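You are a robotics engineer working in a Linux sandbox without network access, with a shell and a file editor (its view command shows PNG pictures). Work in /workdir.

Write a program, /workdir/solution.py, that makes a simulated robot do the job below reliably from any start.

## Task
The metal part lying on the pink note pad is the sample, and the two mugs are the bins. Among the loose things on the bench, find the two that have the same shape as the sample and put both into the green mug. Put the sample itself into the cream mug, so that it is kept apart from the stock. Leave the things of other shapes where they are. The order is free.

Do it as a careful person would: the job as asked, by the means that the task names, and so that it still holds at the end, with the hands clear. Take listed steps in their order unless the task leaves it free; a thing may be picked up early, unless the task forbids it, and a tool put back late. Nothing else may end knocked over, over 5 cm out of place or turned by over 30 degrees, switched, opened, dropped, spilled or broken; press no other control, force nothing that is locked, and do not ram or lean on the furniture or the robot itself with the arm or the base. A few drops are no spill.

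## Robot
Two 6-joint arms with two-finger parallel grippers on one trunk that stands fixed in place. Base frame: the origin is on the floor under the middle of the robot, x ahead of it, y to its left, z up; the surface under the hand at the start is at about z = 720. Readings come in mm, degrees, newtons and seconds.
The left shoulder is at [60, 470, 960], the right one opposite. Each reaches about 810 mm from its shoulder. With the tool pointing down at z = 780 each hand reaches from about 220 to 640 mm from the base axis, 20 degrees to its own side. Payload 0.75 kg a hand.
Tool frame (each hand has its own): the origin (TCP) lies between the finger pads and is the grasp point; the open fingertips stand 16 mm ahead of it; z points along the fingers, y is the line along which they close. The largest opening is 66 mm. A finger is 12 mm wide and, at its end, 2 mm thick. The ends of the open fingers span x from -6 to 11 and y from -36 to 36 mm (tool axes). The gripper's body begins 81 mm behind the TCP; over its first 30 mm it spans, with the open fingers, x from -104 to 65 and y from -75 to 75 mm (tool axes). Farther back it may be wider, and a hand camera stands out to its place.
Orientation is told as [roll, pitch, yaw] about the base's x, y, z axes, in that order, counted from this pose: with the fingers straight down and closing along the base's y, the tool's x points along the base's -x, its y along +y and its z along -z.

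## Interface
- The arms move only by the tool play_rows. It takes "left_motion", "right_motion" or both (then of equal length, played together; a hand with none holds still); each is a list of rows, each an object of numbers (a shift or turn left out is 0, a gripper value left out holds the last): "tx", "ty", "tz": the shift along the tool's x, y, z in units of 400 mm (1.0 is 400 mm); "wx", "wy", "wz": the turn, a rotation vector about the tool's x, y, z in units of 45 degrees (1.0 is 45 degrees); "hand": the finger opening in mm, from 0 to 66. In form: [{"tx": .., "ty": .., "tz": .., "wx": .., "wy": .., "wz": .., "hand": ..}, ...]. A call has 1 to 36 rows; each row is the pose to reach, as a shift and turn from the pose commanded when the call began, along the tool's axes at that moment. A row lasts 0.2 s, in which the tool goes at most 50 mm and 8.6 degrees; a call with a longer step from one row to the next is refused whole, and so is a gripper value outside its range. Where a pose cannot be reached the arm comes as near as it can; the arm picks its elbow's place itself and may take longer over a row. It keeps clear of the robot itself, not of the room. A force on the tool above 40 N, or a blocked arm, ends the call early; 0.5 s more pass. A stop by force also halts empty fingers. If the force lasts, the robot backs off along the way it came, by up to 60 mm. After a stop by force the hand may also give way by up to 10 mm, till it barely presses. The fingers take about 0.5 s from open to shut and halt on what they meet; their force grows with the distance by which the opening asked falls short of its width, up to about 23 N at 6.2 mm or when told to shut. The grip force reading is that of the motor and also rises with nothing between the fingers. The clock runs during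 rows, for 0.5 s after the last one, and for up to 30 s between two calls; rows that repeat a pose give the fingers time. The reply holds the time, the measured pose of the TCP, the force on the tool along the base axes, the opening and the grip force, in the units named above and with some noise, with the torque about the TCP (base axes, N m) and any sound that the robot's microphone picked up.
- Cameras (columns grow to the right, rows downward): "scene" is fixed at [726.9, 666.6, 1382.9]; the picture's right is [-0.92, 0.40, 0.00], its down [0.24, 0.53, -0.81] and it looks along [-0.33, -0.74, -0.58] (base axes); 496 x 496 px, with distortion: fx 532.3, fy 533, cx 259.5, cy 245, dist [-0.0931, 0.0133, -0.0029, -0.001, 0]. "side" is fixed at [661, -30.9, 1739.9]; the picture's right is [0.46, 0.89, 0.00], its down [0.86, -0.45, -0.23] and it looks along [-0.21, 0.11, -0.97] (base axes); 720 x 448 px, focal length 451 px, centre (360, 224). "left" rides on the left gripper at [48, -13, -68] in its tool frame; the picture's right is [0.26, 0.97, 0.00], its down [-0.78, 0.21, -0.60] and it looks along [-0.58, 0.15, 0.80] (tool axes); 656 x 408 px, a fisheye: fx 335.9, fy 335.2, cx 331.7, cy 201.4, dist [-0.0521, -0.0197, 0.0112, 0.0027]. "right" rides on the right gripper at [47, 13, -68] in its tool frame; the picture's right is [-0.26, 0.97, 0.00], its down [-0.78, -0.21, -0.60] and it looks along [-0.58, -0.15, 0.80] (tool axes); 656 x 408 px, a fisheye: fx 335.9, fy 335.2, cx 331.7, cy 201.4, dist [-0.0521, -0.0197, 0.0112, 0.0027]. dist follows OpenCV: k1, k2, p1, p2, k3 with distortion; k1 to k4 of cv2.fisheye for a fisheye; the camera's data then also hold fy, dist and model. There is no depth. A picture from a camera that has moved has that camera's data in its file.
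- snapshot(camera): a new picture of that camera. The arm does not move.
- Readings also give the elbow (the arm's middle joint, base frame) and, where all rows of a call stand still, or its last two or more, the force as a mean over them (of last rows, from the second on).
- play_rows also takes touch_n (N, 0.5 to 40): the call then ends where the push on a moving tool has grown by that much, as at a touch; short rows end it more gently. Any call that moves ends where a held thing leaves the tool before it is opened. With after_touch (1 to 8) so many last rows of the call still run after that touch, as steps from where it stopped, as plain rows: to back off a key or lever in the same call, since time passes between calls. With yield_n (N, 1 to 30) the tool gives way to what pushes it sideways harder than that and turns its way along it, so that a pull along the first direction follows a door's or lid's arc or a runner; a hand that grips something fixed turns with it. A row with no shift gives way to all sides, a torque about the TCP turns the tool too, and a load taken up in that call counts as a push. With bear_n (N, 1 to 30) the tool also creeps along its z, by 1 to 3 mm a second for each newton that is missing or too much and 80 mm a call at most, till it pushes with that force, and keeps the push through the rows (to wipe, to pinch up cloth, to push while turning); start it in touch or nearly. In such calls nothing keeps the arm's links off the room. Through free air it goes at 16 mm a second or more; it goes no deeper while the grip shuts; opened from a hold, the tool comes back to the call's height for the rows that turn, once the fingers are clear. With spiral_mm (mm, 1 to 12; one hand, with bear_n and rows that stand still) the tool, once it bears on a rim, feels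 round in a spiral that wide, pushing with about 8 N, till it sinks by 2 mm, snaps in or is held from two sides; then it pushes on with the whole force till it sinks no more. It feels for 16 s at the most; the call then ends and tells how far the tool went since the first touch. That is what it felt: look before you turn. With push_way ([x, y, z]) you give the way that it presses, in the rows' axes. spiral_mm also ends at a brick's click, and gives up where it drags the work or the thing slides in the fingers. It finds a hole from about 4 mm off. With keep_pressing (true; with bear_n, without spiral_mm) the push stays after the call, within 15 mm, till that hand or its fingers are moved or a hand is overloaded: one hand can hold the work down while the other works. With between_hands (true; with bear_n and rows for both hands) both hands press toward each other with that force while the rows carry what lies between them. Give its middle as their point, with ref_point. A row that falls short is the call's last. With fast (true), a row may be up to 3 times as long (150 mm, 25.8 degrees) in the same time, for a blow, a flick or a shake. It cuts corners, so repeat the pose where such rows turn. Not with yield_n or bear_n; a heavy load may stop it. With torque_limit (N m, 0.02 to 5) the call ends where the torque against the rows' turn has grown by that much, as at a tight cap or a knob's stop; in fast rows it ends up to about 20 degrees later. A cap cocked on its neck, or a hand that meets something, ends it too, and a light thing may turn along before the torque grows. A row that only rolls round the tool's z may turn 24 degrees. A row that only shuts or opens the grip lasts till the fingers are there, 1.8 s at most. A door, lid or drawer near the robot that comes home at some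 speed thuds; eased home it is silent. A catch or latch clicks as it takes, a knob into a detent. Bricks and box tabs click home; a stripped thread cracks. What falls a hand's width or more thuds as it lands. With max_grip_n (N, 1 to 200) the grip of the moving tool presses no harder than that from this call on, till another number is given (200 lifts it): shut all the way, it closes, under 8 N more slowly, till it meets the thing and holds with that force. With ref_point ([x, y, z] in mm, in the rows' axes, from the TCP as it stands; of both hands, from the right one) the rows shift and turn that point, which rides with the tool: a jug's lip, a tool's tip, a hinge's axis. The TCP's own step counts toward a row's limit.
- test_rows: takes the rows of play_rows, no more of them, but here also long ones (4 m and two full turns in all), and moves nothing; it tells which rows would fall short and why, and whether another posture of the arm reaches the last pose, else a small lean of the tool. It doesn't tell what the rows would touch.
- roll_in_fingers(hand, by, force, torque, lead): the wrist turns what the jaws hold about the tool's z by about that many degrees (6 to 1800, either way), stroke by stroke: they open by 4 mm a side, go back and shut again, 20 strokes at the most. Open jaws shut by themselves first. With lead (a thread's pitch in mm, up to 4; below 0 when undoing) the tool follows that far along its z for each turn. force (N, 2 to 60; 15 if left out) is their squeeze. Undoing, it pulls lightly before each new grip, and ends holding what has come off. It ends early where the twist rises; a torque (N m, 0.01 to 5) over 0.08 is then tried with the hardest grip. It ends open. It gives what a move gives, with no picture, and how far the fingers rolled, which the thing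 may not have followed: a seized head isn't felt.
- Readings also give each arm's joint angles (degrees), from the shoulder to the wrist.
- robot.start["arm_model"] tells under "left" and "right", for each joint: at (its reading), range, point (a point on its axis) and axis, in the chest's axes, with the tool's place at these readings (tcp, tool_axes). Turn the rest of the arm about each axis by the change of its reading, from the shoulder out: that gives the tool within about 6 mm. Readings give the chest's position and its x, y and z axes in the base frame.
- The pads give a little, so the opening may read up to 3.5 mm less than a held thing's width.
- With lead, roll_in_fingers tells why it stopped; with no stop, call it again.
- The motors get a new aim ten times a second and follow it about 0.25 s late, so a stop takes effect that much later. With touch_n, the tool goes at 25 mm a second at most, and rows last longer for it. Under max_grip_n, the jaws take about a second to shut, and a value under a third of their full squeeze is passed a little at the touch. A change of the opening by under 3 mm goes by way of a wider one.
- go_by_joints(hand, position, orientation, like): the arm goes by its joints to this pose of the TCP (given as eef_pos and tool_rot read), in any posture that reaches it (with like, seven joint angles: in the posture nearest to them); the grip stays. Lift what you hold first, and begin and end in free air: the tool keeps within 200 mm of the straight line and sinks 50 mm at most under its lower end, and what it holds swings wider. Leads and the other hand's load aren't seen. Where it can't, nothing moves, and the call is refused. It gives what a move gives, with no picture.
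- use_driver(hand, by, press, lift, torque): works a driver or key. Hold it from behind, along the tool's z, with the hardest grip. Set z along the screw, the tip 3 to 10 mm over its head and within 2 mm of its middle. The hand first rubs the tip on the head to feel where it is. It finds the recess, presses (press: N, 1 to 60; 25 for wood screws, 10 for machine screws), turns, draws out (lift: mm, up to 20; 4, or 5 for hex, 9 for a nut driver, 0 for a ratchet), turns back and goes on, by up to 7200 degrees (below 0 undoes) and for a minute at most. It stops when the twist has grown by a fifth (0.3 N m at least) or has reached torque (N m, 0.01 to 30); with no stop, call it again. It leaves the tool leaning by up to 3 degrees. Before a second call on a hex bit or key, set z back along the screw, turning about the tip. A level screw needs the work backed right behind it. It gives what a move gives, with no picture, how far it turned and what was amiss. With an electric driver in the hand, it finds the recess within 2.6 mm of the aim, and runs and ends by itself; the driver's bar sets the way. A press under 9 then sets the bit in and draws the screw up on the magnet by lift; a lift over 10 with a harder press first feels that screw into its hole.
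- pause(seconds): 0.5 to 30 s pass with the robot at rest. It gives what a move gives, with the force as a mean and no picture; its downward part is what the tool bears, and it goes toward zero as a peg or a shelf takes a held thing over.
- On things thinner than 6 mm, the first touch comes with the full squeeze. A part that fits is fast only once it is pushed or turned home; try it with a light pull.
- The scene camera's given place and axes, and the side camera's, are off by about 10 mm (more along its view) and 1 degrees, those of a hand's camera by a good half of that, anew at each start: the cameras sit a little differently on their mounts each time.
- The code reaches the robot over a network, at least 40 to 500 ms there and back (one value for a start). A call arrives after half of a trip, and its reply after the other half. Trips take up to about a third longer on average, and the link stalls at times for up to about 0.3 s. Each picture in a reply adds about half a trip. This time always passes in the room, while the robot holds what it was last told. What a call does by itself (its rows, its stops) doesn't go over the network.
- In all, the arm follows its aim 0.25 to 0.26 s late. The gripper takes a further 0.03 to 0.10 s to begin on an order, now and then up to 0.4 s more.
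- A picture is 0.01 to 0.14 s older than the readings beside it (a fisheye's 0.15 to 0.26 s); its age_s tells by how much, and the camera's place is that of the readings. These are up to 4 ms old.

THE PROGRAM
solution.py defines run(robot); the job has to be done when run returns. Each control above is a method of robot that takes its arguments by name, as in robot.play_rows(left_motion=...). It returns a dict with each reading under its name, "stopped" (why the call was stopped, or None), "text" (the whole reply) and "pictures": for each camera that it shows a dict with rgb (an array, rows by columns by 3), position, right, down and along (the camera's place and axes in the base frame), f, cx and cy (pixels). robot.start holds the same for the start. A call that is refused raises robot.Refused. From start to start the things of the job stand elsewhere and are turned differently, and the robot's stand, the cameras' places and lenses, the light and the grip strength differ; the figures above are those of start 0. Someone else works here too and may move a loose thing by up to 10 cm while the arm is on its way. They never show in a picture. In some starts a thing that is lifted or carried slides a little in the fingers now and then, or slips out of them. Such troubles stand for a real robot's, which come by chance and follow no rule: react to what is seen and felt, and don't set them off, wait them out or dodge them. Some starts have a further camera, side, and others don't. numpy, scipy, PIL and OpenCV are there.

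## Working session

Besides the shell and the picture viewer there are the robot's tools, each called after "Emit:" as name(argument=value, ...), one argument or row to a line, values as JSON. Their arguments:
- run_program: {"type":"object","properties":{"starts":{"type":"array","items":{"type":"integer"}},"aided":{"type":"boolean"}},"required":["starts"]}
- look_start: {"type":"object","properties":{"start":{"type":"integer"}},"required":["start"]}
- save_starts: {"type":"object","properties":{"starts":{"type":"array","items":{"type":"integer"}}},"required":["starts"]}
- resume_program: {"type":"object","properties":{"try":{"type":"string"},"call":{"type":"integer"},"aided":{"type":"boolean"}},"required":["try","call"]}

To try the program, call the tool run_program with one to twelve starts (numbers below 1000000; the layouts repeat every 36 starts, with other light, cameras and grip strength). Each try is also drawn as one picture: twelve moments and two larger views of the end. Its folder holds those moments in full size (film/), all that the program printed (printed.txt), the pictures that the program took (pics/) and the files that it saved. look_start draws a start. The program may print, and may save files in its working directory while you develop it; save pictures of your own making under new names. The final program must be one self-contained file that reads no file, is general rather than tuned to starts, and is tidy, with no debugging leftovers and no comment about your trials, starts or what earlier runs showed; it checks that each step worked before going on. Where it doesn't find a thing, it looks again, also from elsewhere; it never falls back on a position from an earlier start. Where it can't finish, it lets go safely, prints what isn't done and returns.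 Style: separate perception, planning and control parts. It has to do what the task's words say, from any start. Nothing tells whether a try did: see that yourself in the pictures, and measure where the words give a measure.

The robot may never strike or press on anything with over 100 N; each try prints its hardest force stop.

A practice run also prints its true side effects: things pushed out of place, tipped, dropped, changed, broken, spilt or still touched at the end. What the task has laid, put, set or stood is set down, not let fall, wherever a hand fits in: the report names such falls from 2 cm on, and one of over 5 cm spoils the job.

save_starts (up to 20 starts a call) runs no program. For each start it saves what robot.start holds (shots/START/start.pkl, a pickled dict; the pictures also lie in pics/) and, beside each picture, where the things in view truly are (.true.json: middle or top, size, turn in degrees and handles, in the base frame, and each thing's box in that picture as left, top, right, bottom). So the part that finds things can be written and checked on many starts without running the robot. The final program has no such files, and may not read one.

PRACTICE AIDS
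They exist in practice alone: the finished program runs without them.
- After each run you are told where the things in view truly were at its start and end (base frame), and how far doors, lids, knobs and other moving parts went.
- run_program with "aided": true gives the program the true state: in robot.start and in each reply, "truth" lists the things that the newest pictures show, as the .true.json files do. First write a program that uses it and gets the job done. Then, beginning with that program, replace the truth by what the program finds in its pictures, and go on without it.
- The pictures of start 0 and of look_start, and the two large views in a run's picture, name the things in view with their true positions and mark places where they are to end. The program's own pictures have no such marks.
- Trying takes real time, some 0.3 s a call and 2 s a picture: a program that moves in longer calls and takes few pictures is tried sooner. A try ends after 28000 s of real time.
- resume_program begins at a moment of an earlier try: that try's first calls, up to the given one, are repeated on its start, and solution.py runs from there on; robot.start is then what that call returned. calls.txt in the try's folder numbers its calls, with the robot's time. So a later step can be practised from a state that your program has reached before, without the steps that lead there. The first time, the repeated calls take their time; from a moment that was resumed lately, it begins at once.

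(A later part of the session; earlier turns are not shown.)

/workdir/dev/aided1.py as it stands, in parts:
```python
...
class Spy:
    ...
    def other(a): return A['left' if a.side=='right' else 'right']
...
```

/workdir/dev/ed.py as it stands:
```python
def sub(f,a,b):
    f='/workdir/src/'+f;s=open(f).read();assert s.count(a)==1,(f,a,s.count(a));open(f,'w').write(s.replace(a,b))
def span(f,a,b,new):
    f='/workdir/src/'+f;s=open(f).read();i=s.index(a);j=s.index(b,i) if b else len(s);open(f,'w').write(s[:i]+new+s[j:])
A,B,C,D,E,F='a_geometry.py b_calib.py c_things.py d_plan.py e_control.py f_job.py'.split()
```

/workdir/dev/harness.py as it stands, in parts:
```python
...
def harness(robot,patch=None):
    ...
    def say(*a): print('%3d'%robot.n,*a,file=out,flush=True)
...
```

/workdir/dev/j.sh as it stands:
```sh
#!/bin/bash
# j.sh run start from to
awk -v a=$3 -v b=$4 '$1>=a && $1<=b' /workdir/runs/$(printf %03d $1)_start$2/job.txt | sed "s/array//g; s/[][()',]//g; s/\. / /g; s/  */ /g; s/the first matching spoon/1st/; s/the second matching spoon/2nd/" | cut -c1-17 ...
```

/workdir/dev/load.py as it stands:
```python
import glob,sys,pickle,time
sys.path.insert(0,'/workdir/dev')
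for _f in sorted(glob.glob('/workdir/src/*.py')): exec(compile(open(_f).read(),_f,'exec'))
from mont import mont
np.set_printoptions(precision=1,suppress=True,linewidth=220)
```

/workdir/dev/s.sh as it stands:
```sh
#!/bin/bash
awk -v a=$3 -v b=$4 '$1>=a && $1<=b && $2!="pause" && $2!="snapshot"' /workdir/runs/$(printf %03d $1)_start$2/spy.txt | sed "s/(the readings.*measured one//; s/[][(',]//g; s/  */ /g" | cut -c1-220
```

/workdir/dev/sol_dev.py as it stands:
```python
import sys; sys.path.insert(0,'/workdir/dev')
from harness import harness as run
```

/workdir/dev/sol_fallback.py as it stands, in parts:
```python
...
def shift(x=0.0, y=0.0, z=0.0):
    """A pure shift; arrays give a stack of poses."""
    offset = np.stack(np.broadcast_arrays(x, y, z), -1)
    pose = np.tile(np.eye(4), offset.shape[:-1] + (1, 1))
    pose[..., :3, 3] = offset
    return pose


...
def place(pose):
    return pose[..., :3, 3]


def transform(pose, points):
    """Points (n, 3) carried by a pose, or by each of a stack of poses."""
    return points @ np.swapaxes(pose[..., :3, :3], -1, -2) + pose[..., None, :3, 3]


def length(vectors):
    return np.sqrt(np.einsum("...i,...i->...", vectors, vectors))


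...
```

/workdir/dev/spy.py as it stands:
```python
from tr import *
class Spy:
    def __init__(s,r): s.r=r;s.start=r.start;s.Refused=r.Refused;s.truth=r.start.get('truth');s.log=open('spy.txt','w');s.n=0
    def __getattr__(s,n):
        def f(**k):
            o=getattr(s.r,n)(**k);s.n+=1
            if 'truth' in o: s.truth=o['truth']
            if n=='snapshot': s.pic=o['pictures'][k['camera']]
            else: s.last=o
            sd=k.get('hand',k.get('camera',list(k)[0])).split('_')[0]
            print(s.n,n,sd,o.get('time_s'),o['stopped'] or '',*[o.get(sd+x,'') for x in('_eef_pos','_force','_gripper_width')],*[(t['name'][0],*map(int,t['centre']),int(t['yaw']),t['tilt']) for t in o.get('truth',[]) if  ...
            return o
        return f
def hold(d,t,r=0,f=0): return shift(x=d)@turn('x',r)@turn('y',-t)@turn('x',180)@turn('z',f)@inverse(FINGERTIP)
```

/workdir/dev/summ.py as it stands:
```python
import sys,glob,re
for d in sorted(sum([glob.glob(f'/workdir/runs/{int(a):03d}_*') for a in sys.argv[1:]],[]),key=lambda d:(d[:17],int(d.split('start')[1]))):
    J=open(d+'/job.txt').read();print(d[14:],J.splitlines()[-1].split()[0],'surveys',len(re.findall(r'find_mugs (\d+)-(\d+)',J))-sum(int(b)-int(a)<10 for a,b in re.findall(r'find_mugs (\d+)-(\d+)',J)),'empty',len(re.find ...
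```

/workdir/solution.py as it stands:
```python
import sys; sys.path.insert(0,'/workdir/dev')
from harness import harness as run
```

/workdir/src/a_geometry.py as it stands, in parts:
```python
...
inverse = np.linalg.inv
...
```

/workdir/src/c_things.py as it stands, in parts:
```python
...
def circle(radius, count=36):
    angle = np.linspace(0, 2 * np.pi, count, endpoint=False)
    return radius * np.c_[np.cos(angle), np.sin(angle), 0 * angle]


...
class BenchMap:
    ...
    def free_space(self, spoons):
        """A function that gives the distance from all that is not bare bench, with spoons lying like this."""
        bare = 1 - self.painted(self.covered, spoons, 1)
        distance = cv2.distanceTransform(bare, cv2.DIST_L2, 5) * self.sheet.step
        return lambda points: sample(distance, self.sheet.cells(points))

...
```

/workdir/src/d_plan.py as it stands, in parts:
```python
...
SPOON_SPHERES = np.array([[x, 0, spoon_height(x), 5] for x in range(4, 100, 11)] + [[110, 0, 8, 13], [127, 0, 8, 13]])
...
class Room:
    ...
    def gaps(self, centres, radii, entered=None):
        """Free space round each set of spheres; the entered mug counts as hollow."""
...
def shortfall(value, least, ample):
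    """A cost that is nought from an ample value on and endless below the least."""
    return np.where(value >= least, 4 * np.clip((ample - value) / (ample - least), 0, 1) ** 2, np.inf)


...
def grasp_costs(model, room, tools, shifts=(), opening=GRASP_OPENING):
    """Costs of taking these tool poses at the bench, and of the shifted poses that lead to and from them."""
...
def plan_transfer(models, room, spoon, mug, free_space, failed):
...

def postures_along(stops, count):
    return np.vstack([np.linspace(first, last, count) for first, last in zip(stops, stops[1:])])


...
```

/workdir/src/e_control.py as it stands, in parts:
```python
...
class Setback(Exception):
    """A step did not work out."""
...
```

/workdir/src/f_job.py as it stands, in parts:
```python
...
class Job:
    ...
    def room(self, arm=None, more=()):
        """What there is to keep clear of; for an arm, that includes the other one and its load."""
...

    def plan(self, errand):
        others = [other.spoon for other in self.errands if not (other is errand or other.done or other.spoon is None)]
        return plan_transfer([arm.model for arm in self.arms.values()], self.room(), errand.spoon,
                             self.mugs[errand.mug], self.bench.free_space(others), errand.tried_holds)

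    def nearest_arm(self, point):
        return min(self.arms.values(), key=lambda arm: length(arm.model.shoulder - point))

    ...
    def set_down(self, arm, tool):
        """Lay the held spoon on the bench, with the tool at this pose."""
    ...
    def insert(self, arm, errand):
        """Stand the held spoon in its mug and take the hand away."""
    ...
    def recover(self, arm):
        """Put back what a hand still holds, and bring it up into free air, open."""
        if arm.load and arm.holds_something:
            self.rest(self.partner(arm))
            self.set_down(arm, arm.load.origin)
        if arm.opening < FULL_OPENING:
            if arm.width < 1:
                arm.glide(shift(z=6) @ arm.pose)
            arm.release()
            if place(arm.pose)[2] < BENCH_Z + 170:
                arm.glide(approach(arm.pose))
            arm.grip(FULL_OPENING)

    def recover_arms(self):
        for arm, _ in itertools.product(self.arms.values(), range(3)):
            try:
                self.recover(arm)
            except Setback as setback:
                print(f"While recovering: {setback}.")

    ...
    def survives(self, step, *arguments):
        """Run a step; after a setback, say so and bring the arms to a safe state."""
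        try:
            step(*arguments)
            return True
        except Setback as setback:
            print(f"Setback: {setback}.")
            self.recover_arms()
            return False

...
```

Emit:
run_program(
  starts=[116,118,119,120,121,122,123,124,125,126],
  aided=true,
)

```text
start 116: the program ran to its end; ended at 337 s after 202 calls; force stops 0; side effects: none; picture: runs/022_start116/film.png
truly, at the start (base frame, mm): teaspoon middle [338.0, 248.0, 727.0], turned -146.0 degrees; mug middle [463.0, 233.0, 767.0], turned -89.0 degrees; teaspoon middle [319.0, -38.0, 727.0], turned -165.0 degrees; teaspoon middle [395.0, -170.0, 736.0], turned -90.0 degrees; mug middle [566.0, -96.0, 767.0], turned -3.0 degrees; pencil middle [260.0, 150.0, 724.0], turned -5.0 degrees; usb stick middle [245.0, -120.0, 724.0], turned -90.0 degrees; sticky notes middle [395.0, -170.0, 725.0], turned -90.0 degrees; room key middle [315.0, 70.0, 721.0], turned -90.0 degrees; marker pen middle [300.0, 340.0, 729.0], turned -10.0 degrees; front left coiled white cable wide plug middle [606.0, 239.0, 735.0], turned 36.0 degrees; coiled ivory cable small plug middle [618.0, 154.0, 732.0], turned -163.0 degrees
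truly, at the end (base frame, mm): teaspoon middle [480.0, 241.0, 790.0], turned 152.0 degrees; mug middle [463.0, 233.0, 767.0], turned -89.0 degrees; teaspoon middle [473.0, 256.0, 785.0], turned 172.0 degrees; teaspoon middle [562.0, -77.0, 791.0], turned -140.0 degrees; mug middle [566.0, -96.0, 767.0], turned -3.0 degrees; marker pen middle [300.0, 340.0, 729.0], turned -10.0 degrees
truly, parts that move: right lamp switch turns from -7 (shut) to 7 (open) degrees: 7 at the start, 7 to 7 on the way, 7 at the end; left lamp switch turns from -7 (shut) to 7 (open) degrees: -7 at the start, -7 to -7 on the way, -7 at the end

start 118: the program ran to its end; ended at 328 s after 229 calls; force stops 0; side effects: none; picture: runs/022_start118/film.png
truly, at the start (base frame, mm): teaspoon middle [386.0, 231.0, 727.0], turned 19.0 degrees; mug middle [567.0, 275.0, 767.0], turned 160.0 degrees; teaspoon middle [305.0, -12.0, 727.0], turned -49.0 degrees; teaspoon middle [495.0, -170.0, 736.0], turned -90.0 degrees; mug middle [606.0, -48.0, 767.0], turned 23.0 degrees; usb stick middle [345.0, -120.0, 724.0], turned -90.0 degrees; room key middle [415.0, 70.0, 721.0], turned -90.0 degrees; pencil middle [360.0, 150.0, 724.0], turned -5.0 degrees; sticky notes middle [495.0, -170.0, 725.0], turned -90.0 degrees; marker pen middle [400.0, 340.0, 729.0], turned -10.0 degrees
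truly, at the end (base frame, mm): teaspoon middle [598.0, 253.0, 790.0], turned 166.0 degrees; mug middle [567.0, 275.0, 767.0], turned 160.0 degrees; teaspoon middle [589.0, 257.0, 786.0], turned 135.0 degrees; teaspoon middle [598.0, -36.0, 791.0], turned -125.0 degrees; mug middle [606.0, -48.0, 767.0], turned 23.0 degrees; marker pen middle [400.0, 340.0, 729.0], turned -10.0 degrees
truly, parts that move: left bench drawer slides from 0 (shut) to 360 (open) mm: 0 at the start, 0 to 0 on the way, 0 at the end; right bench drawer slides from 0 (shut) to 360 (open) mm: 0 at the start, 0 to 0 on the way, 0 at the end
120 the first matching spoon is no longer under the hand.

start 119: the program ran to its end; ended at 318 s after 198 calls; force stops 0; side effects: none; picture: runs/022_start119/film.png
truly, at the start (base frame, mm): teaspoon middle [306.0, 217.0, 727.0], turned -14.0 degrees; mug middle [492.0, 165.0, 767.0], turned -24.0 degrees; teaspoon middle [273.0, -34.0, 727.0], turned 111.0 degrees; teaspoon middle [445.0, -220.0, 736.0], turned -90.0 degrees; mug middle [539.0, -101.0, 767.0], turned -74.0 degrees; pencil middle [310.0, 100.0, 724.0], turned -5.0 degrees; marker pen middle [350.0, 290.0, 729.0], turned -10.0 degrees; room key middle [365.0, 20.0, 721.0], turned -90.0 degrees; usb stick middle [295.0, -170.0, 724.0], turned -90.0 degrees; sticky notes middle [445.0, -220.0, 725.0], turned -90.0 degrees; front left coiled white cable wide plug middle [656.0, 189.0, 735.0], turned 36.0 degrees; coiled ivory cable small plug middle [668.0, 104.0, 732.0], turned -163.0 degrees; front left coiled white cable middle [676.0, 188.0, 727.0]; front left coiled white cable small plug middle [680.0, 211.0, 734.0], turned 56.0 degrees
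truly, at the end (base frame, mm): teaspoon middle [492.0, 171.0, 788.0], turned -178.0 degrees; mug middle [492.0, 165.0, 767.0], turned -24.0 degrees; teaspoon middle [497.0, 177.0, 791.0], turned -161.0 degrees; teaspoon middle [540.0, -63.0, 791.0], turned -106.0 degrees; mug middle [539.0, -101.0, 767.0], turned -74.0 degrees; marker pen middle [350.0, 290.0, 729.0], turned -10.0 degrees
truly, parts that move: left bench drawer slides from 0 (shut) to 360 (open) mm: 0 at the start, 0 to 0 on the way, 0 at the end; right bench drawer slides from 0 (shut) to 360 (open) mm: 0 at the start, 0 to 0 on the way, 0 at the end

start 120: the program ran to its end; ended at 318 s after 213 calls; force stops 0; side effects: none; picture: runs/022_start120/film.png
truly, at the start (base frame, mm): teaspoon middle [266.0, 79.0, 727.0], turned -150.0 degrees; mug middle [492.0, 62.0, 767.0], turned 37.0 degrees; teaspoon middle [347.0, -165.0, 727.0], turned -167.0 degrees; teaspoon middle [445.0, -320.0, 736.0], turned -90.0 degrees; mug middle [519.0, -101.0, 767.0], turned -42.0 degrees; pencil middle [310.0, 0.0, 724.0], turned -5.0 degrees; room key middle [365.0, -80.0, 721.0], turned -90.0 degrees; marker pen middle [350.0, 190.0, 729.0], turned -10.0 degrees; usb stick middle [295.0, -270.0, 724.0], turned -90.0 degrees; sticky notes middle [445.0, -320.0, 725.0], turned -90.0 degrees; front left coiled white cable wide plug middle [656.0, 89.0, 735.0], turned 36.0 degrees; coiled ivory cable small plug middle [668.0, 4.0, 732.0], turned -163.0 degrees; front left coiled white cable middle [676.0, 88.0, 727.0]; front left coiled white cable small plug middle [680.0, 111.0, 734.0], turned 56.0 degrees; coiled ivory cable middle [687.0, 26.0, 727.0]; coiled ivory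 cable wide plug middle [708.0, 21.0, 735.0], turned -150.0 degrees
truly, at the end (base frame, mm): teaspoon middle [501.0, 49.0, 792.0], turned 177.0 degrees; mug middle [492.0, 62.0, 767.0], turned 37.0 degrees; teaspoon middle [492.0, 57.0, 787.0], turned -162.0 degrees; teaspoon middle [519.0, -71.0, 791.0], turned -135.0 degrees; mug middle [519.0, -101.0, 767.0], turned -42.0 degrees; sticky notes middle [453.0, -319.0, 725.0], turned -92.0 degrees; usb stick middle [295.0, -270.0, 724.0], turned -90.0 degrees; marker pen middle [350.0, 190.0, 729.0], turned -10.0 degrees
truly, parts that move: left bench drawer slides from 0 (shut) to 360 (open) mm: 0 at the start, 0 to 0 on the way, 0 at the end; right bench drawer slides from 0 (shut) to 360 (open) mm: 0 at the start, 0 to 0 on the way, 0 at the end

start 121: the program ran to its end; ended at 335 s after 206 calls; force stops 0; side effects: none; picture: runs/022_start121/film.png
truly, at the start (base frame, mm): teaspoon middle [274.0, 243.0, 727.0], turned 36.0 degrees; mug middle [533.0, 295.0, 767.0], turned 24.0 degrees; teaspoon middle [297.0, -56.0, 727.0], turned -3.0 degrees; teaspoon middle [445.0, -170.0, 736.0], turned -90.0 degrees; mug middle [637.0, -105.0, 767.0], turned 50.0 degrees; usb stick middle [295.0, -120.0, 724.0], turned -90.0 degrees; sticky notes middle [445.0, -170.0, 725.0], turned -90.0 degrees; room key middle [365.0, 70.0, 721.0], turned -90.0 degrees; pencil middle [310.0, 150.0, 724.0], turned -5.0 degrees; marker pen middle [350.0, 340.0, 729.0], turned -10.0 degrees; right bench drawer middle [394.0, -199.0, 593.0], slid to 0.0 (shut 0.0, open 360.0)
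truly, at the end (base frame, mm): teaspoon middle [523.0, 269.0, 790.0], turned 111.0 degrees; mug middle [533.0, 295.0, 767.0], turned 25.0 degrees; teaspoon middle [524.0, 279.0, 786.0], turned 121.0 degrees; teaspoon middle [639.0, -101.0, 791.0], turned -118.0 degrees; mug middle [637.0, -105.0, 767.0], turned 50.0 degrees; marker pen middle [350.0, 340.0, 729.0], turned -10.0 degrees
truly, parts that move: right bench drawer slides from 0 (shut) to 360 (open) mm: 0 at the start, 0 to 0 on the way, 0 at the end; left bench drawer slides from 0 (shut) to 360 (open) mm: 0 at the start, 0 to 0 on the way, 0 at the end; right lamp switch turns from -7 (shut) to 7 (open) degrees: 7 at the start, 7 to 7 on the way, 7 at the end; left lamp switch turns from -7 (shut) to 7 (open) degrees: -7 at the start, -7 to -7 on the way, -7 at the end

start 122: the program ran to its end; ended at 374 s after 225 calls; force stops 0; side effects: none; picture: runs/022_start122/film.png
truly, at the start (base frame, mm): teaspoon middle [333.0, 209.0, 727.0], turned -96.0 degrees; mug middle [629.0, 221.0, 767.0], turned 172.0 degrees; teaspoon middle [471.0, -36.0, 727.0], turned -14.0 degrees; teaspoon middle [545.0, -220.0, 736.0], turned -90.0 degrees; mug middle [624.0, 23.0, 767.0], turned -18.0 degrees; usb stick middle [395.0, -170.0, 724.0], turned -90.0 degrees; marker pen middle [450.0, 290.0, 729.0], turned -10.0 degrees; room key middle [465.0, 20.0, 721.0], turned -90.0 degrees; pencil middle [410.0, 100.0, 724.0], turned -5.0 degrees; sticky notes middle [545.0, -220.0, 725.0], turned -90.0 degrees
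truly, at the end (base frame, mm): teaspoon middle [666.0, 212.0, 790.0], turned 151.0 degrees; mug middle [629.0, 221.0, 767.0], turned 172.0 degrees; teaspoon middle [655.0, 196.0, 792.0], turned 118.0 degrees; teaspoon middle [618.0, 48.0, 791.0], turned -131.0 degrees; mug middle [624.0, 23.0, 767.0], turned -18.0 degrees; marker pen middle [450.0, 290.0, 729.0], turned -10.0 degrees
truly, parts that move: left bench drawer slides from 0 (shut) to 360 (open) mm: 0 at the start, 0 to 0 on the way, 0 at the end; right bench drawer slides from 0 (shut) to 360 (open) mm: 0 at the start, 0 to 0 on the way, 0 at the end

start 123: the program ran to its end; ended at 351 s after 202 calls; force stops 0; side effects: none; picture: runs/022_start123/film.png
truly, at the start (base frame, mm): teaspoon middle [470.0, 193.0, 727.0], turned -170.0 degrees; mug middle [508.0, 57.0, 767.0], turned 135.0 degrees; teaspoon middle [356.0, -96.0, 727.0], turned -166.0 degrees; teaspoon middle [445.0, -220.0, 736.0], turned -90.0 degrees; mug middle [661.0, -106.0, 767.0], turned 70.0 degrees; sticky notes middle [445.0, -220.0, 725.0], turned -90.0 degrees; usb stick middle [295.0, -170.0, 724.0], turned -90.0 degrees; pencil middle [310.0, 100.0, 724.0], turned -5.0 degrees; room key middle [365.0, 20.0, 721.0], turned -90.0 degrees; marker pen middle [350.0, 290.0, 729.0], turned -10.0 degrees
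truly, at the end (base frame, mm): teaspoon middle [538.0, 32.0, 790.0], turned 170.0 degrees; mug middle [508.0, 57.0, 767.0], turned 135.0 degrees; teaspoon middle [538.0, 65.0, 794.0], turned -136.0 degrees; teaspoon middle [671.0, -104.0, 793.0], turned -143.0 degrees; mug middle [661.0, -106.0, 767.0], turned 70.0 degrees; marker pen middle [350.0, 290.0, 729.0], turned -10.0 degrees; sticky notes middle [440.0, -220.0, 725.0], turned -89.0 degrees
truly, parts that move: left bench drawer slides from 0 (shut) to 360 (open) mm: 0 at the start, 0 to 0 on the way, 0 at the end; right bench drawer slides from 0 (shut) to 360 (open) mm: 0 at the start, 0 to 0 on the way, 0 at the end; right lamp switch turns from -7 (shut) to 7 (open) degrees: 7 at the start, 7 to 7 on the way, 7 at the end; left lamp switch turns from -7 (shut) to 7 (open) degrees: -7 at the start, -7 to -7 on the way, -7 at the end

start 124: the program ran to its end; ended at 320 s after 205 calls; force stops 0; side effects: none; picture: runs/022_start124/film.png
truly, at the start (base frame, mm): teaspoon middle [490.0, 203.0, 727.0], turned -94.0 degrees; mug middle [533.0, 23.0, 767.0], turned -73.0 degrees; teaspoon middle [280.0, -17.0, 727.0], turned -112.0 degrees; teaspoon middle [445.0, -220.0, 736.0], turned -90.0 degrees; mug middle [611.0, -141.0, 767.0], turned -137.0 degrees; pencil middle [310.0, 100.0, 724.0], turned -5.0 degrees; room key middle [365.0, 20.0, 721.0], turned -90.0 degrees; marker pen middle [350.0, 290.0, 729.0], turned -10.0 degrees; usb stick middle [295.0, -170.0, 724.0], turned -90.0 degrees; sticky notes middle [445.0, -220.0, 725.0], turned -90.0 degrees; front left coiled white cable wide plug middle [656.0, 189.0, 735.0], turned 36.0 degrees; coiled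 ivory cable small plug middle [668.0, 104.0, 732.0], turned -163.0 degrees; front left coiled white cable middle [676.0, 188.0, 727.0]; front left coiled white cable small plug middle [680.0, 211.0, 734.0], turned 56.0 degrees; coiled ivory cable middle [687.0, 126.0, 727.0]
truly, at the end (base frame, mm): teaspoon middle [537.0, 42.0, 784.0], turned 172.0 degrees; mug middle [533.0, 23.0, 767.0], turned -73.0 degrees; teaspoon middle [547.0, 33.0, 790.0], turned 160.0 degrees; teaspoon middle [632.0, -107.0, 792.0], turned -120.0 degrees; mug middle [611.0, -141.0, 767.0], turned -137.0 degrees; marker pen middle [350.0, 290.0, 729.0], turned -10.0 degrees
truly, parts that move: left bench drawer slides from 0 (shut) to 360 (open) mm: 0 at the start, 0 to 0 on the way, 0 at the end; right bench drawer slides from 0 (shut) to 360 (open) mm: 0 at the start, 0 to 0 on the way, 0 at the end; right lamp switch turns from -7 (shut) to 7 (open) degrees: 7 at the start, 7 to 7 on the way, 7 at the end; left lamp switch turns from -7 (shut) to 7 (open) degrees: -7 at the start, -7 to -7 on the way, -7 at the end

start 125: the program ran to its end; ended at 357 s after 239 calls; force stops 0; side effects: none; picture: runs/022_start125/film.png
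truly, at the start (base frame, mm): teaspoon middle [323.0, 164.0, 727.0], turned 164.0 degrees; mug middle [489.0, 137.0, 767.0], turned -86.0 degrees; teaspoon middle [316.0, -97.0, 727.0], turned -75.0 degrees; teaspoon middle [395.0, -220.0, 736.0], turned -90.0 degrees; mug middle [592.0, -85.0, 767.0], turned 158.0 degrees; pencil middle [260.0, 100.0, 724.0], turned -5.0 degrees; usb stick middle [245.0, -170.0, 724.0], turned -90.0 degrees; room key middle [315.0, 20.0, 721.0], turned -90.0 degrees; sticky notes middle [395.0, -220.0, 725.0], turned -90.0 degrees; marker pen middle [300.0, 290.0, 729.0], turned -10.0 degrees
truly, at the end (base frame, mm): teaspoon middle [508.0, 162.0, 790.0], turned 171.0 degrees; mug middle [489.0, 137.0, 767.0], turned -86.0 degrees; teaspoon middle [501.0, 138.0, 791.0], turned 117.0 degrees; teaspoon middle [618.0, -72.0, 791.0], turned -125.0 degrees; mug middle [592.0, -85.0, 767.0], turned 158.0 degrees; marker pen middle [300.0, 290.0, 729.0], turned -10.0 degrees; sticky notes middle [397.0, -218.0, 725.0], turned -90.0 degrees
truly, parts that move: right lamp switch turns from -7 (shut) to 7 (open) degrees: 7 at the start, 7 to 7 on the way, 7 at the end; left lamp switch turns from -7 (shut) to 7 (open) degrees: -7 at the start, -7 to -7 on the way, -7 at the end; fan speed dial turns from 0 (shut) to 240 (open) degrees: 0 at the start, 0 to 0 on the way, 0 at the end
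123 the left fingers stand 0.0 mm apart, which is no spoon's handle.
124 While recovering: the left arm stopped: stopped in row 1 (left hand): the held thing left the tool

start 126: the program ran to its end; ended at 408 s after 280 calls; force stops 0; side effects: none; picture: runs/022_start126/film.png
truly, at the start (base frame, mm): teaspoon middle [235.0, 186.0, 727.0], turned 47.0 degrees; mug middle [453.0, 224.0, 767.0], turned -71.0 degrees; teaspoon middle [232.0, -46.0, 727.0], turned -52.0 degrees; teaspoon middle [395.0, -220.0, 736.0], turned -90.0 degrees; mug middle [502.0, -80.0, 767.0], turned 71.0 degrees; marker pen middle [300.0, 290.0, 729.0], turned -10.0 degrees; pencil middle [260.0, 100.0, 724.0], turned -5.0 degrees; room key middle [315.0, 20.0, 721.0], turned -90.0 degrees; front left coiled white cable wide plug middle [606.0, 189.0, 735.0], turned 36.0 degrees; usb stick middle [245.0, -170.0, 724.0], turned -90.0 degrees; sticky notes middle [395.0, -220.0, 725.0], turned -90.0 degrees; front left coiled white cable small plug middle [630.0, 211.0, 734.0], turned 56.0 degrees; coiled ivory cable small plug middle [618.0, 104.0, 732.0], turned -163.0 degrees; front left coiled white cable middle [626.0, 188.0, 727.0]; coiled ivory cable middle [637.0, 126.0, 727.0]; back left coiled white cable small plug middle [666.0, 208.0, 737.0], turned 152.0 degrees
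truly, at the end (base frame, mm): teaspoon middle [465.0, 227.0, 791.0], turned 152.0 degrees; mug middle [453.0, 224.0, 767.0], turned -71.0 degrees; teaspoon middle [465.0, 245.0, 789.0], turned 178.0 degrees; teaspoon middle [506.0, -78.0, 790.0], turned -119.0 degrees; mug middle [502.0, -80.0, 767.0], turned 71.0 degrees; marker pen middle [300.0, 290.0, 729.0], turned -10.0 degrees; sticky notes middle [401.0, -218.0, 725.0], turned -92.0 degrees
truly, parts that move: right lamp switch turns from -7 (shut) to 7 (open) degrees: 7 at the start, 7 to 7 on the way, 7 at the end; left lamp switch turns from -7 (shut) to 7 (open) degrees: -7 at the start, -7 to -7 on the way, -7 at the end
118 the first matching spoon is no longer under the hand.
```

```bash
cd /workdir/dev; python summ.py 22; ./j.sh 22 125 108 150 | cut -c1-130; ./s.sh 22 125 117 127 | sed 's/stopped.*tool;* *//' | cut -c1-130; python picks.py 22 | grep -v start | awk '{print}' | sed 's/  */ /g' | cut -c1-150 | sed 's/via.*w0/ /; s/ F [-0-9. ]*\[/ [/' | cut -d' ' -f3- | sed 's/w0 2[0-9.]* //; s/[(),]//g'
```

```text
022_start116 201 surveys 1 empty 0 mugmoved 0 stand [1, 1, 2] done 3
022_start118 229 surveys 1 empty 0 mugmoved 0 stand [1, 1, 3] done 3
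022_start119 198 surveys 1 empty 0 mugmoved 0 stand [1, 1, 1] done 3
022_start120 213 surveys 1 empty 0 mugmoved 0 stand [1, 1, 2] done 3
022_start121 206 surveys 1 empty 0 mugmoved 0 stand [1, 2, 1] done 3
022_start122 222 surveys 1 empty 0 mugmoved 0 stand [1, 1, 2] done 3
022_start123 202 surveys 1 empty 0 mugmoved 0 stand [1, 1, 3] done 3
022_start124 205 surveys 1 empty 0 mugmoved 0 stand [1, 1, 1] done 3
022_start125 239 surveys 1 empty 1 mugmoved 0 stand [1, 1, 2] done 3
022_start126 280 surveys 1 empty 1 mugmoved 0 stand [1, 1, 1] done 3
113 find_spoons 27-28 316 -98 726 y-75 p10.52
117 spoon_below 29-29 316 -97 726 y-75 p1 53 1 36 12 11.
121 land 0.5 -2.5 1.4 721.5 1.2 -3.2 0.0
123 PRINT Setback: the left fingers stand 0.0 mm apart which is no spoons handle.
124 PRINT While recovering: the left arm stopped: stopped in row 1 left hand: the held thing left the tool; the commanded pose is 
126 release 1.6 -1.8 -8.8
128 plan 1st 4.1 l d47 z0.0 t15 r-0 F
134 find_spoons 30-31 315 -84 730 y-72 p10.45
134 plan 1st 4.0 l d47 z0.0 t15 r-0 F
140 spoon_below 32-32 311 -81 731 y-75 p2 61 29 0 0 8.
145 land 1.9 -1.1 -2.6 721.4 0.4 0.7 -0.3
149 bring_over 4.7 bend 1 tip -8 7 18 pitch 62
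118 play_rows left 174.9 306.3 -55.9 778.0 8.6 -16.4 -8.2 22.0 t 323 164 727 164 0) m 489 137 767 -86 0) t 316 -97 727 -75 0) t 61
119 play_rows left 176.6 306.5 -66.6 744.2 -7.1 15.2 6.8 22.0 t 323 164 727 164 0) m 489 137 767 -86 0) t 316 -97 727 -75 0) t 618
120 play_rows left 178.6 307.0 -68.5 734.2 -9.0 17.7 10.6 21.9 t 323 164 727 164 0) m 489 137 767 -86 0) t 316 -97 727 -75 0) t 61
121 play_rows left 179.4 308.0 -69.9 735.1 1.2 -3.2 0.0 22.0 t 323 164 727 164 0) m 489 137 767 -86 0) t 316 -97 727 -75 0) t 618 
122 play_rows left 180.7 307.6 -70.2 735.1 0.9 -1.9 -1.1 6.0 t 323 164 727 164 0) m 489 137 767 -86 0) t 315 -97 727 -75 0) t 618 
123 play_rows left 182.5 307.0 -69.7 787.8 6.7 -12.8 -9.5 0.0 t 323 164 727 164 0) m 489 137 767 -86 0) t 312 -85 727 -74 13) t 61
124 play_rows left 183.3 the commanded pose is now the measured one 306.5 -69.7 787.9 0.2 0.3 0.0 0.0 t 323 164 727 164 0) m 489 1
125 play_rows left 184.4 308.5 -72.8 806.5 4.0 -7.0 -7.4 0.0 t 323 164 727 164 0) m 489 137 767 -86 0) t 312 -85 727 -74 13) t 618
126 play_rows left 186.2 308.7 -73.1 807.4 1.6 -1.8 -8.8 22.0 t 323 164 727 164 0) m 489 137 767 -86 0) t 312 -85 727 -74 13) t 61
127 play_rows left 187.8 306.9 -63.6 865.6 7.8 -15.8 -6.0 22.0 t 323 164 727 164 0) m 489 137 767 -86 0) t 312 -85 727 -74 13) t 6
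r d47 t10 r-0 z 736 tilt 1 8 8 moved [-1 0 0 2] [6.2 6.2 6.2 6.2 6.2 6.2 6.2]
l d47 t0 r-0 z 727 tilt 0 3 3 moved [ 1 -1 0 -1] [6.2 6.2 6.2 6.2 6.2 6.2 6.2]
l d47 z1.1 t10 r6 z 727 tilt 0 1 0 moved [0 0 0 0] [6.2 6.2 6.2 6.2 6.2 6.2 6.2]
r d47 t5 r-0 z 736 tilt 1 4 4 moved [ 0 -1 -1 0] [6.5 6.5 6.5 6.5 6.5 6.5 6.5]
l d55 t5 r-0 z 727 tilt 18 16 16 moved [0 0 0 3] [5.3 5.3 5.3 5.3 5.3 5.3 5.3]
l d47 t5 r-0 z 727 tilt 0 0 0 moved [ 0 -1 0 1] [6.1 6.1 6.1 6.1 6.1 6.1 6.1]
r d47 t10 r-0 z 736 tilt 1 6 6 moved [ 0 -1 0 0] [6.4 6.4 6.4 6.4 6.4 6.4 6.4]
l d40 t0 r-0 z 727 tilt 0 0 1 moved [1 0 0 1] [6.4 6.4 6.4 6.4 6.4 6.4 6.4]
l d47 t5 r-0 F z 727 tilt 0 1 2 moved [1 0 1 0] [6.4 6.4 6.4 6.4 6.4 6.4 6.4]
r d47 t10 r-0 z 736 tilt 1 4 4 moved [-1 -1 0 1] [6.3 6.3 6.0 6.0 6.0 6.0 6.0]
l d47 t10 r-0 z 727 tilt 0 0 0 moved [0 0 0 0] [6.3 6.3 6.3 6.3 6.3 6.3 6.3]
r d47 t0 r-0 z 727 tilt 0 0 0 moved [0 0 0 0] [6.3 6.3 6.3 6.3 6.3 6.3 6.3]
r d47 t10 r-0 z 736 tilt 1 10 9 moved [ 0 -1 0 1] [6.1 6.1 6.1 6.1 6.1 6.1 6.1]
l d47 t0 r-0 F z 727 tilt 0 3 3 moved [0 0 1 0] [6.5 6.5 6.5 6.5 6.5 6.5 6.5]
l d47 t10 r-0 F z 727 tilt 0 0 0 moved [ 0 -2 0 1] [5.8 5.8 5.8 5.8 5.8 5.8 5.8]
r d47 t5 r-0 z 736 tilt 1 4 4 moved [0 0 0 0] [6.2 6.2 6.2 6.2 6.0 6.0 6.0]
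l d47 t25 r-0 z 727 tilt 0 0 0 moved [0 0 0 0] [6.2 6.2 6.2 6.2 6.2 6.2 6.2]
l d47 t10 r-0 z 727 tilt 0 0 0 moved [2 0 1 1] [6.2 6.2 6.2 6.2 6.2 6.2 6.2]
r d47 t20 r-0 z 736 tilt 1 2 2 moved [ 1 -1 0 0] [6.5 6.5 6.5 6.5 6.5 6.5 6.5]
l d47 t10 r-0 z 727 tilt 0 1 0 moved [0 2 0 1] [6.5 6.5 6.5 6.5 6.5 6.5 6.5]
r d47 t15 r-0 z 727 tilt 0 1 0 moved [0 1 0 1] [6.7 6.7 6.7 6.7 6.7 6.7 6.7]
r d47 t10 r-0 z 736 tilt 1 3 3 moved [ 1 0 0 -1] [6.5 6.5 6.5 6.5 6.5 6.5 6.5]
l d47 t10 r-0 z 727 tilt 0 1 1 moved [0 0 0 0] [6.1 6.1 6.1 6.1 6.1 6.1 6.1]
l d47 t10 r-0 z 727 tilt 0 4 4 moved [2 0 0 0] [6.1 6.1 6.1 6.1 6.1 6.1 6.1]
r d47 t10 r-0 z 736 tilt 1 1 1 moved [-2 0 0 0] [6.3 6.3 6.2 6.2 6.2 6.2 6.2]
l d47 t25 r-0 z 727 tilt 0 0 13 moved [-1 0 0 0] [6.0 0.0 0.0 0.0]
l d47 t15 r-0 F z 727 tilt 13 9 9 moved [ 1 0 0 -2] [6.4 6.4 6.3 6.3 6.3 6.3 6.3]
l d47 t10 r-0 F z 727 tilt 0 0 0 moved [0 0 0 0] [6.6 6.6 6.6 6.6 6.5 6.5 6.5]
r d47 t10 r-0 z 736 tilt 1 8 7 moved [0 0 0 1] [6.2 6.2 6.2 6.2 6.2 6.2 6.2]
l d47 t15 r-0 F z 727 tilt 0 2 2 moved [ 0 1 0 -1] [6.4 6.4 6.4 6.4 6.4 6.4 6.4]
r d55 z1.1 t-25 r-6   20.6 z 727 tilt 0 1 1 moved [0 0 0 1] [5.5 5.5 5.5 5.6 5.6 5.6 5.6]
l d47 t10 r-0 z 727 tilt 0 2 2 moved [ 0 -1 0 0] [6.2 6.2 6.2 6.2 6.2 6.2 6.2]
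```

```bash
cd /workdir/dev; python - <<'E'
from ed import *
sub(D,'''def postures_along(''','''def plan_lay_back(model, room, origin, hold, free_space):
    """The tool pose that lays a held spoon down again: where it came from or, if that is blocked, close by."""
    offsets = np.vstack([[0, 0, 0]] + [circle(radius, 12) for radius in (40, 80, 120, 160)])
    tools = shift(*offsets.T) @ origin
    centres = transform(tools @ inverse(hold), SPOON_SPHERES[:, :3])
    costs = length(offsets) / 4 + grasp_costs(model, room, tools) + shortfall(room.gaps(centres, 0), 10, 30)
    costs[1:] += shortfall(free_space(centres[1:]).min(-1), 15, 50)
    return tools[costs.argmin()]


def postures_along(''')
span(F,"    def plan(self, errand):","    def nearest_arm",'''    def free_space(self, errand):
        return self.bench.free_space([other.spoon for other in self.errands
                                      if not (other is errand or other.done or other.spoon is None)])

    def plan(self, errand):
        return plan_transfer([arm.model for arm in self.arms.values()], self.room(), errand.spoon,
                             self.mugs[errand.mug], self.free_space(errand), errand.tried_holds)

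''')
sub(F,"            self.set_down(arm, arm.load.origin)\n","""            self.set_down(arm, plan_lay_back(arm.model, self.room(), arm.load.origin, arm.load.hold,
                                             self.free_space(arm.load.errand)))
""")
sub(F,'''        """Run a step; after a setback, say so and bring the arms to a safe state."""''','''        """Run a step; after a setback or a fit that broke down, say so and bring the arms to a safe state."""''')
sub(F,'''        except Setback as setback:
            print(f"Setback''','''        except (Setback, ValueError, cv2.error) as setback:
            print(f"Setback''')
E
cat > sol_lay.py <<'E'
import sys; sys.path.insert(0,'/workdir/dev')
from harness import *
def patch(robot,say):
    g=Job.line_up;S=set()
    def f(s,a,m):
        r=g(s,a,m)
        if a.load.errand.name not in S: S.add(a.load.errand.name);raise Setback('test')
        return r
    Job.line_up=f
    p=load.plan_lay_back
    load.plan_lay_back=lambda m,r,o,*a:(lambda t:(say('layback',place(t)-place(o)),t)[1])(p(m,r,o,*a))
def run(robot): harness(robot,patch)
E
python -c "import tr"; cp sol_lay.py ../solution.py
```

```text
(no output)
```

Emit:
run_program(
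  starts=[127,135],
  aided=true,
)

```text
start 127: the program ran to its end; ended at 637 s after 380 calls; force stops 0; side effects: none; picture: runs/023_start127/film.png
truly, at the start (base frame, mm): teaspoon middle [226.0, 240.0, 727.0], turned 10.0 degrees; mug middle [475.0, 244.0, 767.0], turned -125.0 degrees; teaspoon middle [367.0, -8.0, 727.0], turned 81.0 degrees; teaspoon middle [395.0, -170.0, 736.0], turned -90.0 degrees; mug middle [535.0, -25.0, 767.0], turned 66.0 degrees; usb stick middle [245.0, -120.0, 724.0], turned -90.0 degrees; sticky notes middle [395.0, -170.0, 725.0], turned -90.0 degrees; room key middle [315.0, 70.0, 721.0], turned -90.0 degrees; marker pen middle [300.0, 340.0, 729.0], turned -10.0 degrees; pencil middle [260.0, 150.0, 724.0], turned -5.0 degrees; front left coiled white cable wide plug middle [606.0, 239.0, 735.0], turned 36.0 degrees; front left coiled white cable small plug middle [630.0, 261.0, 734.0], turned 56.0 degrees; coiled ivory cable small plug middle [618.0, 154.0, 732.0], turned -163.0 degrees; front left coiled white cable middle [626.0, 238.0, 727.0]; coiled ivory cable middle [637.0, 176.0, 727.0]; coiled ivory cable wide plug middle [658.0, 171.0, 735.0], turned -150.0 degrees
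truly, at the end (base frame, mm): teaspoon middle [501.0, 263.0, 788.0], turned 174.0 degrees; mug middle [475.0, 244.0, 767.0], turned -125.0 degrees; teaspoon middle [496.0, 243.0, 790.0], turned 114.0 degrees; teaspoon middle [540.0, -22.0, 791.0], turned -137.0 degrees; mug middle [535.0, -25.0, 767.0], turned 66.0 degrees; marker pen middle [300.0, 340.0, 729.0], turned -10.0 degrees; right white pillow middle [630.0, -606.0, 794.0]
truly, parts that move: right lamp switch turns from -7 (shut) to 7 (open) degrees: 7 at the start, 7 to 7 on the way, 7 at the end; left lamp switch turns from -7 (shut) to 7 (open) degrees: -7 at the start, -7 to -7 on the way, -7 at the end
85 test.
172 test.
315 test.

start 135: the program ran to its end; ended at 503 s after 339 calls; force stops 0; side effects: none; picture: runs/023_start135/film.png
truly, at the start (base frame, mm): teaspoon middle [315.0, 268.0, 727.0], turned 4.0 degrees; mug middle [502.0, 139.0, 767.0], turned -83.0 degrees; teaspoon middle [238.0, 47.0, 727.0], turned -55.0 degrees; teaspoon middle [395.0, -120.0, 736.0], turned -90.0 degrees; mug middle [551.0, -63.0, 767.0], turned 148.0 degrees; sticky notes middle [395.0, -120.0, 725.0], turned -90.0 degrees; usb stick middle [245.0, -70.0, 724.0], turned -90.0 degrees; room key middle [315.0, 120.0, 721.0], turned -90.0 degrees; pencil middle [260.0, 200.0, 724.0], turned -5.0 degrees; marker pen middle [300.0, 390.0, 729.0], turned -10.0 degrees; coiled ivory cable small plug middle [618.0, 204.0, 732.0], turned -163.0 degrees; front left coiled white cable wide plug middle [606.0, 289.0, 735.0], turned 36.0 degrees; coiled ivory cable middle [637.0, 226.0, 727.0]; front left coiled white cable middle [626.0, 288.0, 727.0]; front left coiled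 white cable small plug middle [630.0, 311.0, 734.0], turned 56.0 degrees; coiled ivory cable wide plug middle [658.0, 221.0, 735.0], turned -150.0 degrees
truly, at the end (base frame, mm): teaspoon middle [515.0, 161.0, 788.0], turned -171.0 degrees; mug middle [502.0, 139.0, 767.0], turned -83.0 degrees; teaspoon middle [521.0, 154.0, 790.0], turned 177.0 degrees; teaspoon middle [574.0, -52.0, 791.0], turned -118.0 degrees; mug middle [551.0, -63.0, 767.0], turned 148.0 degrees; marker pen middle [300.0, 390.0, 729.0], turned -10.0 degrees; right white pillow middle [630.0, -556.0, 794.0]
truly, parts that move: right lamp switch turns from -7 (shut) to 7 (open) degrees: 7 at the start, 7 to 7 on the way, 7 at the end; left lamp switch turns from -7 (shut) to 7 (open) degrees: -7 at the start, -7 to -7 on the way, -7 at the end
85 test.
195 test.
280 test.
```

```bash
cd /workdir/dev; grep -h -A1 layback ../runs/023_*/job.txt | grep -v "^--" | sed 's/array//g; s/  */ /g' | cut -c1-70; python summ.py 23; ./j.sh 23 127 176 260 | cut -c1-120 | head -14; cp sol_dev.py ../solution.py
```

```text
 87 layback [0. 0. 0.]
 93 land (([0.3, 1.1, 0.1]), 730.9, [-4.9, -5.1, 0.3])
174 layback [0. 0. 0.]
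179 land (([ 1.3, -3.4, 0. ]), 720.1, [0.2, 2.9, 0.3])
317 layback [0. 0. 0.]
324 land (([-0.1, 0.5, -0.2]), 719.8, [2.7, -2.2, 9.5])
 87 layback [0. 0. 0.]
 92 land (([0.6, 0.7, 0.1]), 727.9, [-5.8, -4.9, 0.6])
197 layback [0. 0. 0.]
203 land (([ 1.6, -1.8, -0. ]), 719.1, [-7.5, 7.1, 0.4])
282 layback [0. 0. 0.]
287 land (([0.3, 0.2, 0. ]), 719.3, [-2.4, 0.7, 6.6])
023_start127 378 surveys 1 empty 0 mugmoved 0 stand [1, 1, 2] done 3
023_start135 339 surveys 1 empty 0 mugmoved 0 stand [1, 1, 2] done 3
179 land 1.3 -3.4 0 720.1 0.2 2.9 0.3
180 release 3.2 -4.8 0.5
182 plan 1st 8.0 r d47 z0.0 t5 r-0 F via 360 -20 0
190 find_spoons 37-38 373 -10 729 y81 p-20.61
195 spoon_below 39-39 373 -10 729 y81 p-1 78 59 54 0 11.
199 land 0.1 0.9 -1.5 720.9 -1.5 -1.9 0.4
206 land 0.7 3.3 1.2 721.2 2.4 3.8 0.0
207 release 3.5 7.0 0.2
209 plan 1st 2.3 l d47 z0.0 t10 r-0 
217 find_spoons 40-41 358 -17 726 y-0 p10.41
223 spoon_below 42-42 355 -18 726 y-0 p1 62 5 38 1 -3.
227 land 1.3 0.2 -0.2 719.8 -6.8 16.2 1.5
232 bring_over 4.4 bend 1 tip -5 9 12 pitch 66
236 mug_has_moved 43-43 green False 2 1 0 0.78
```

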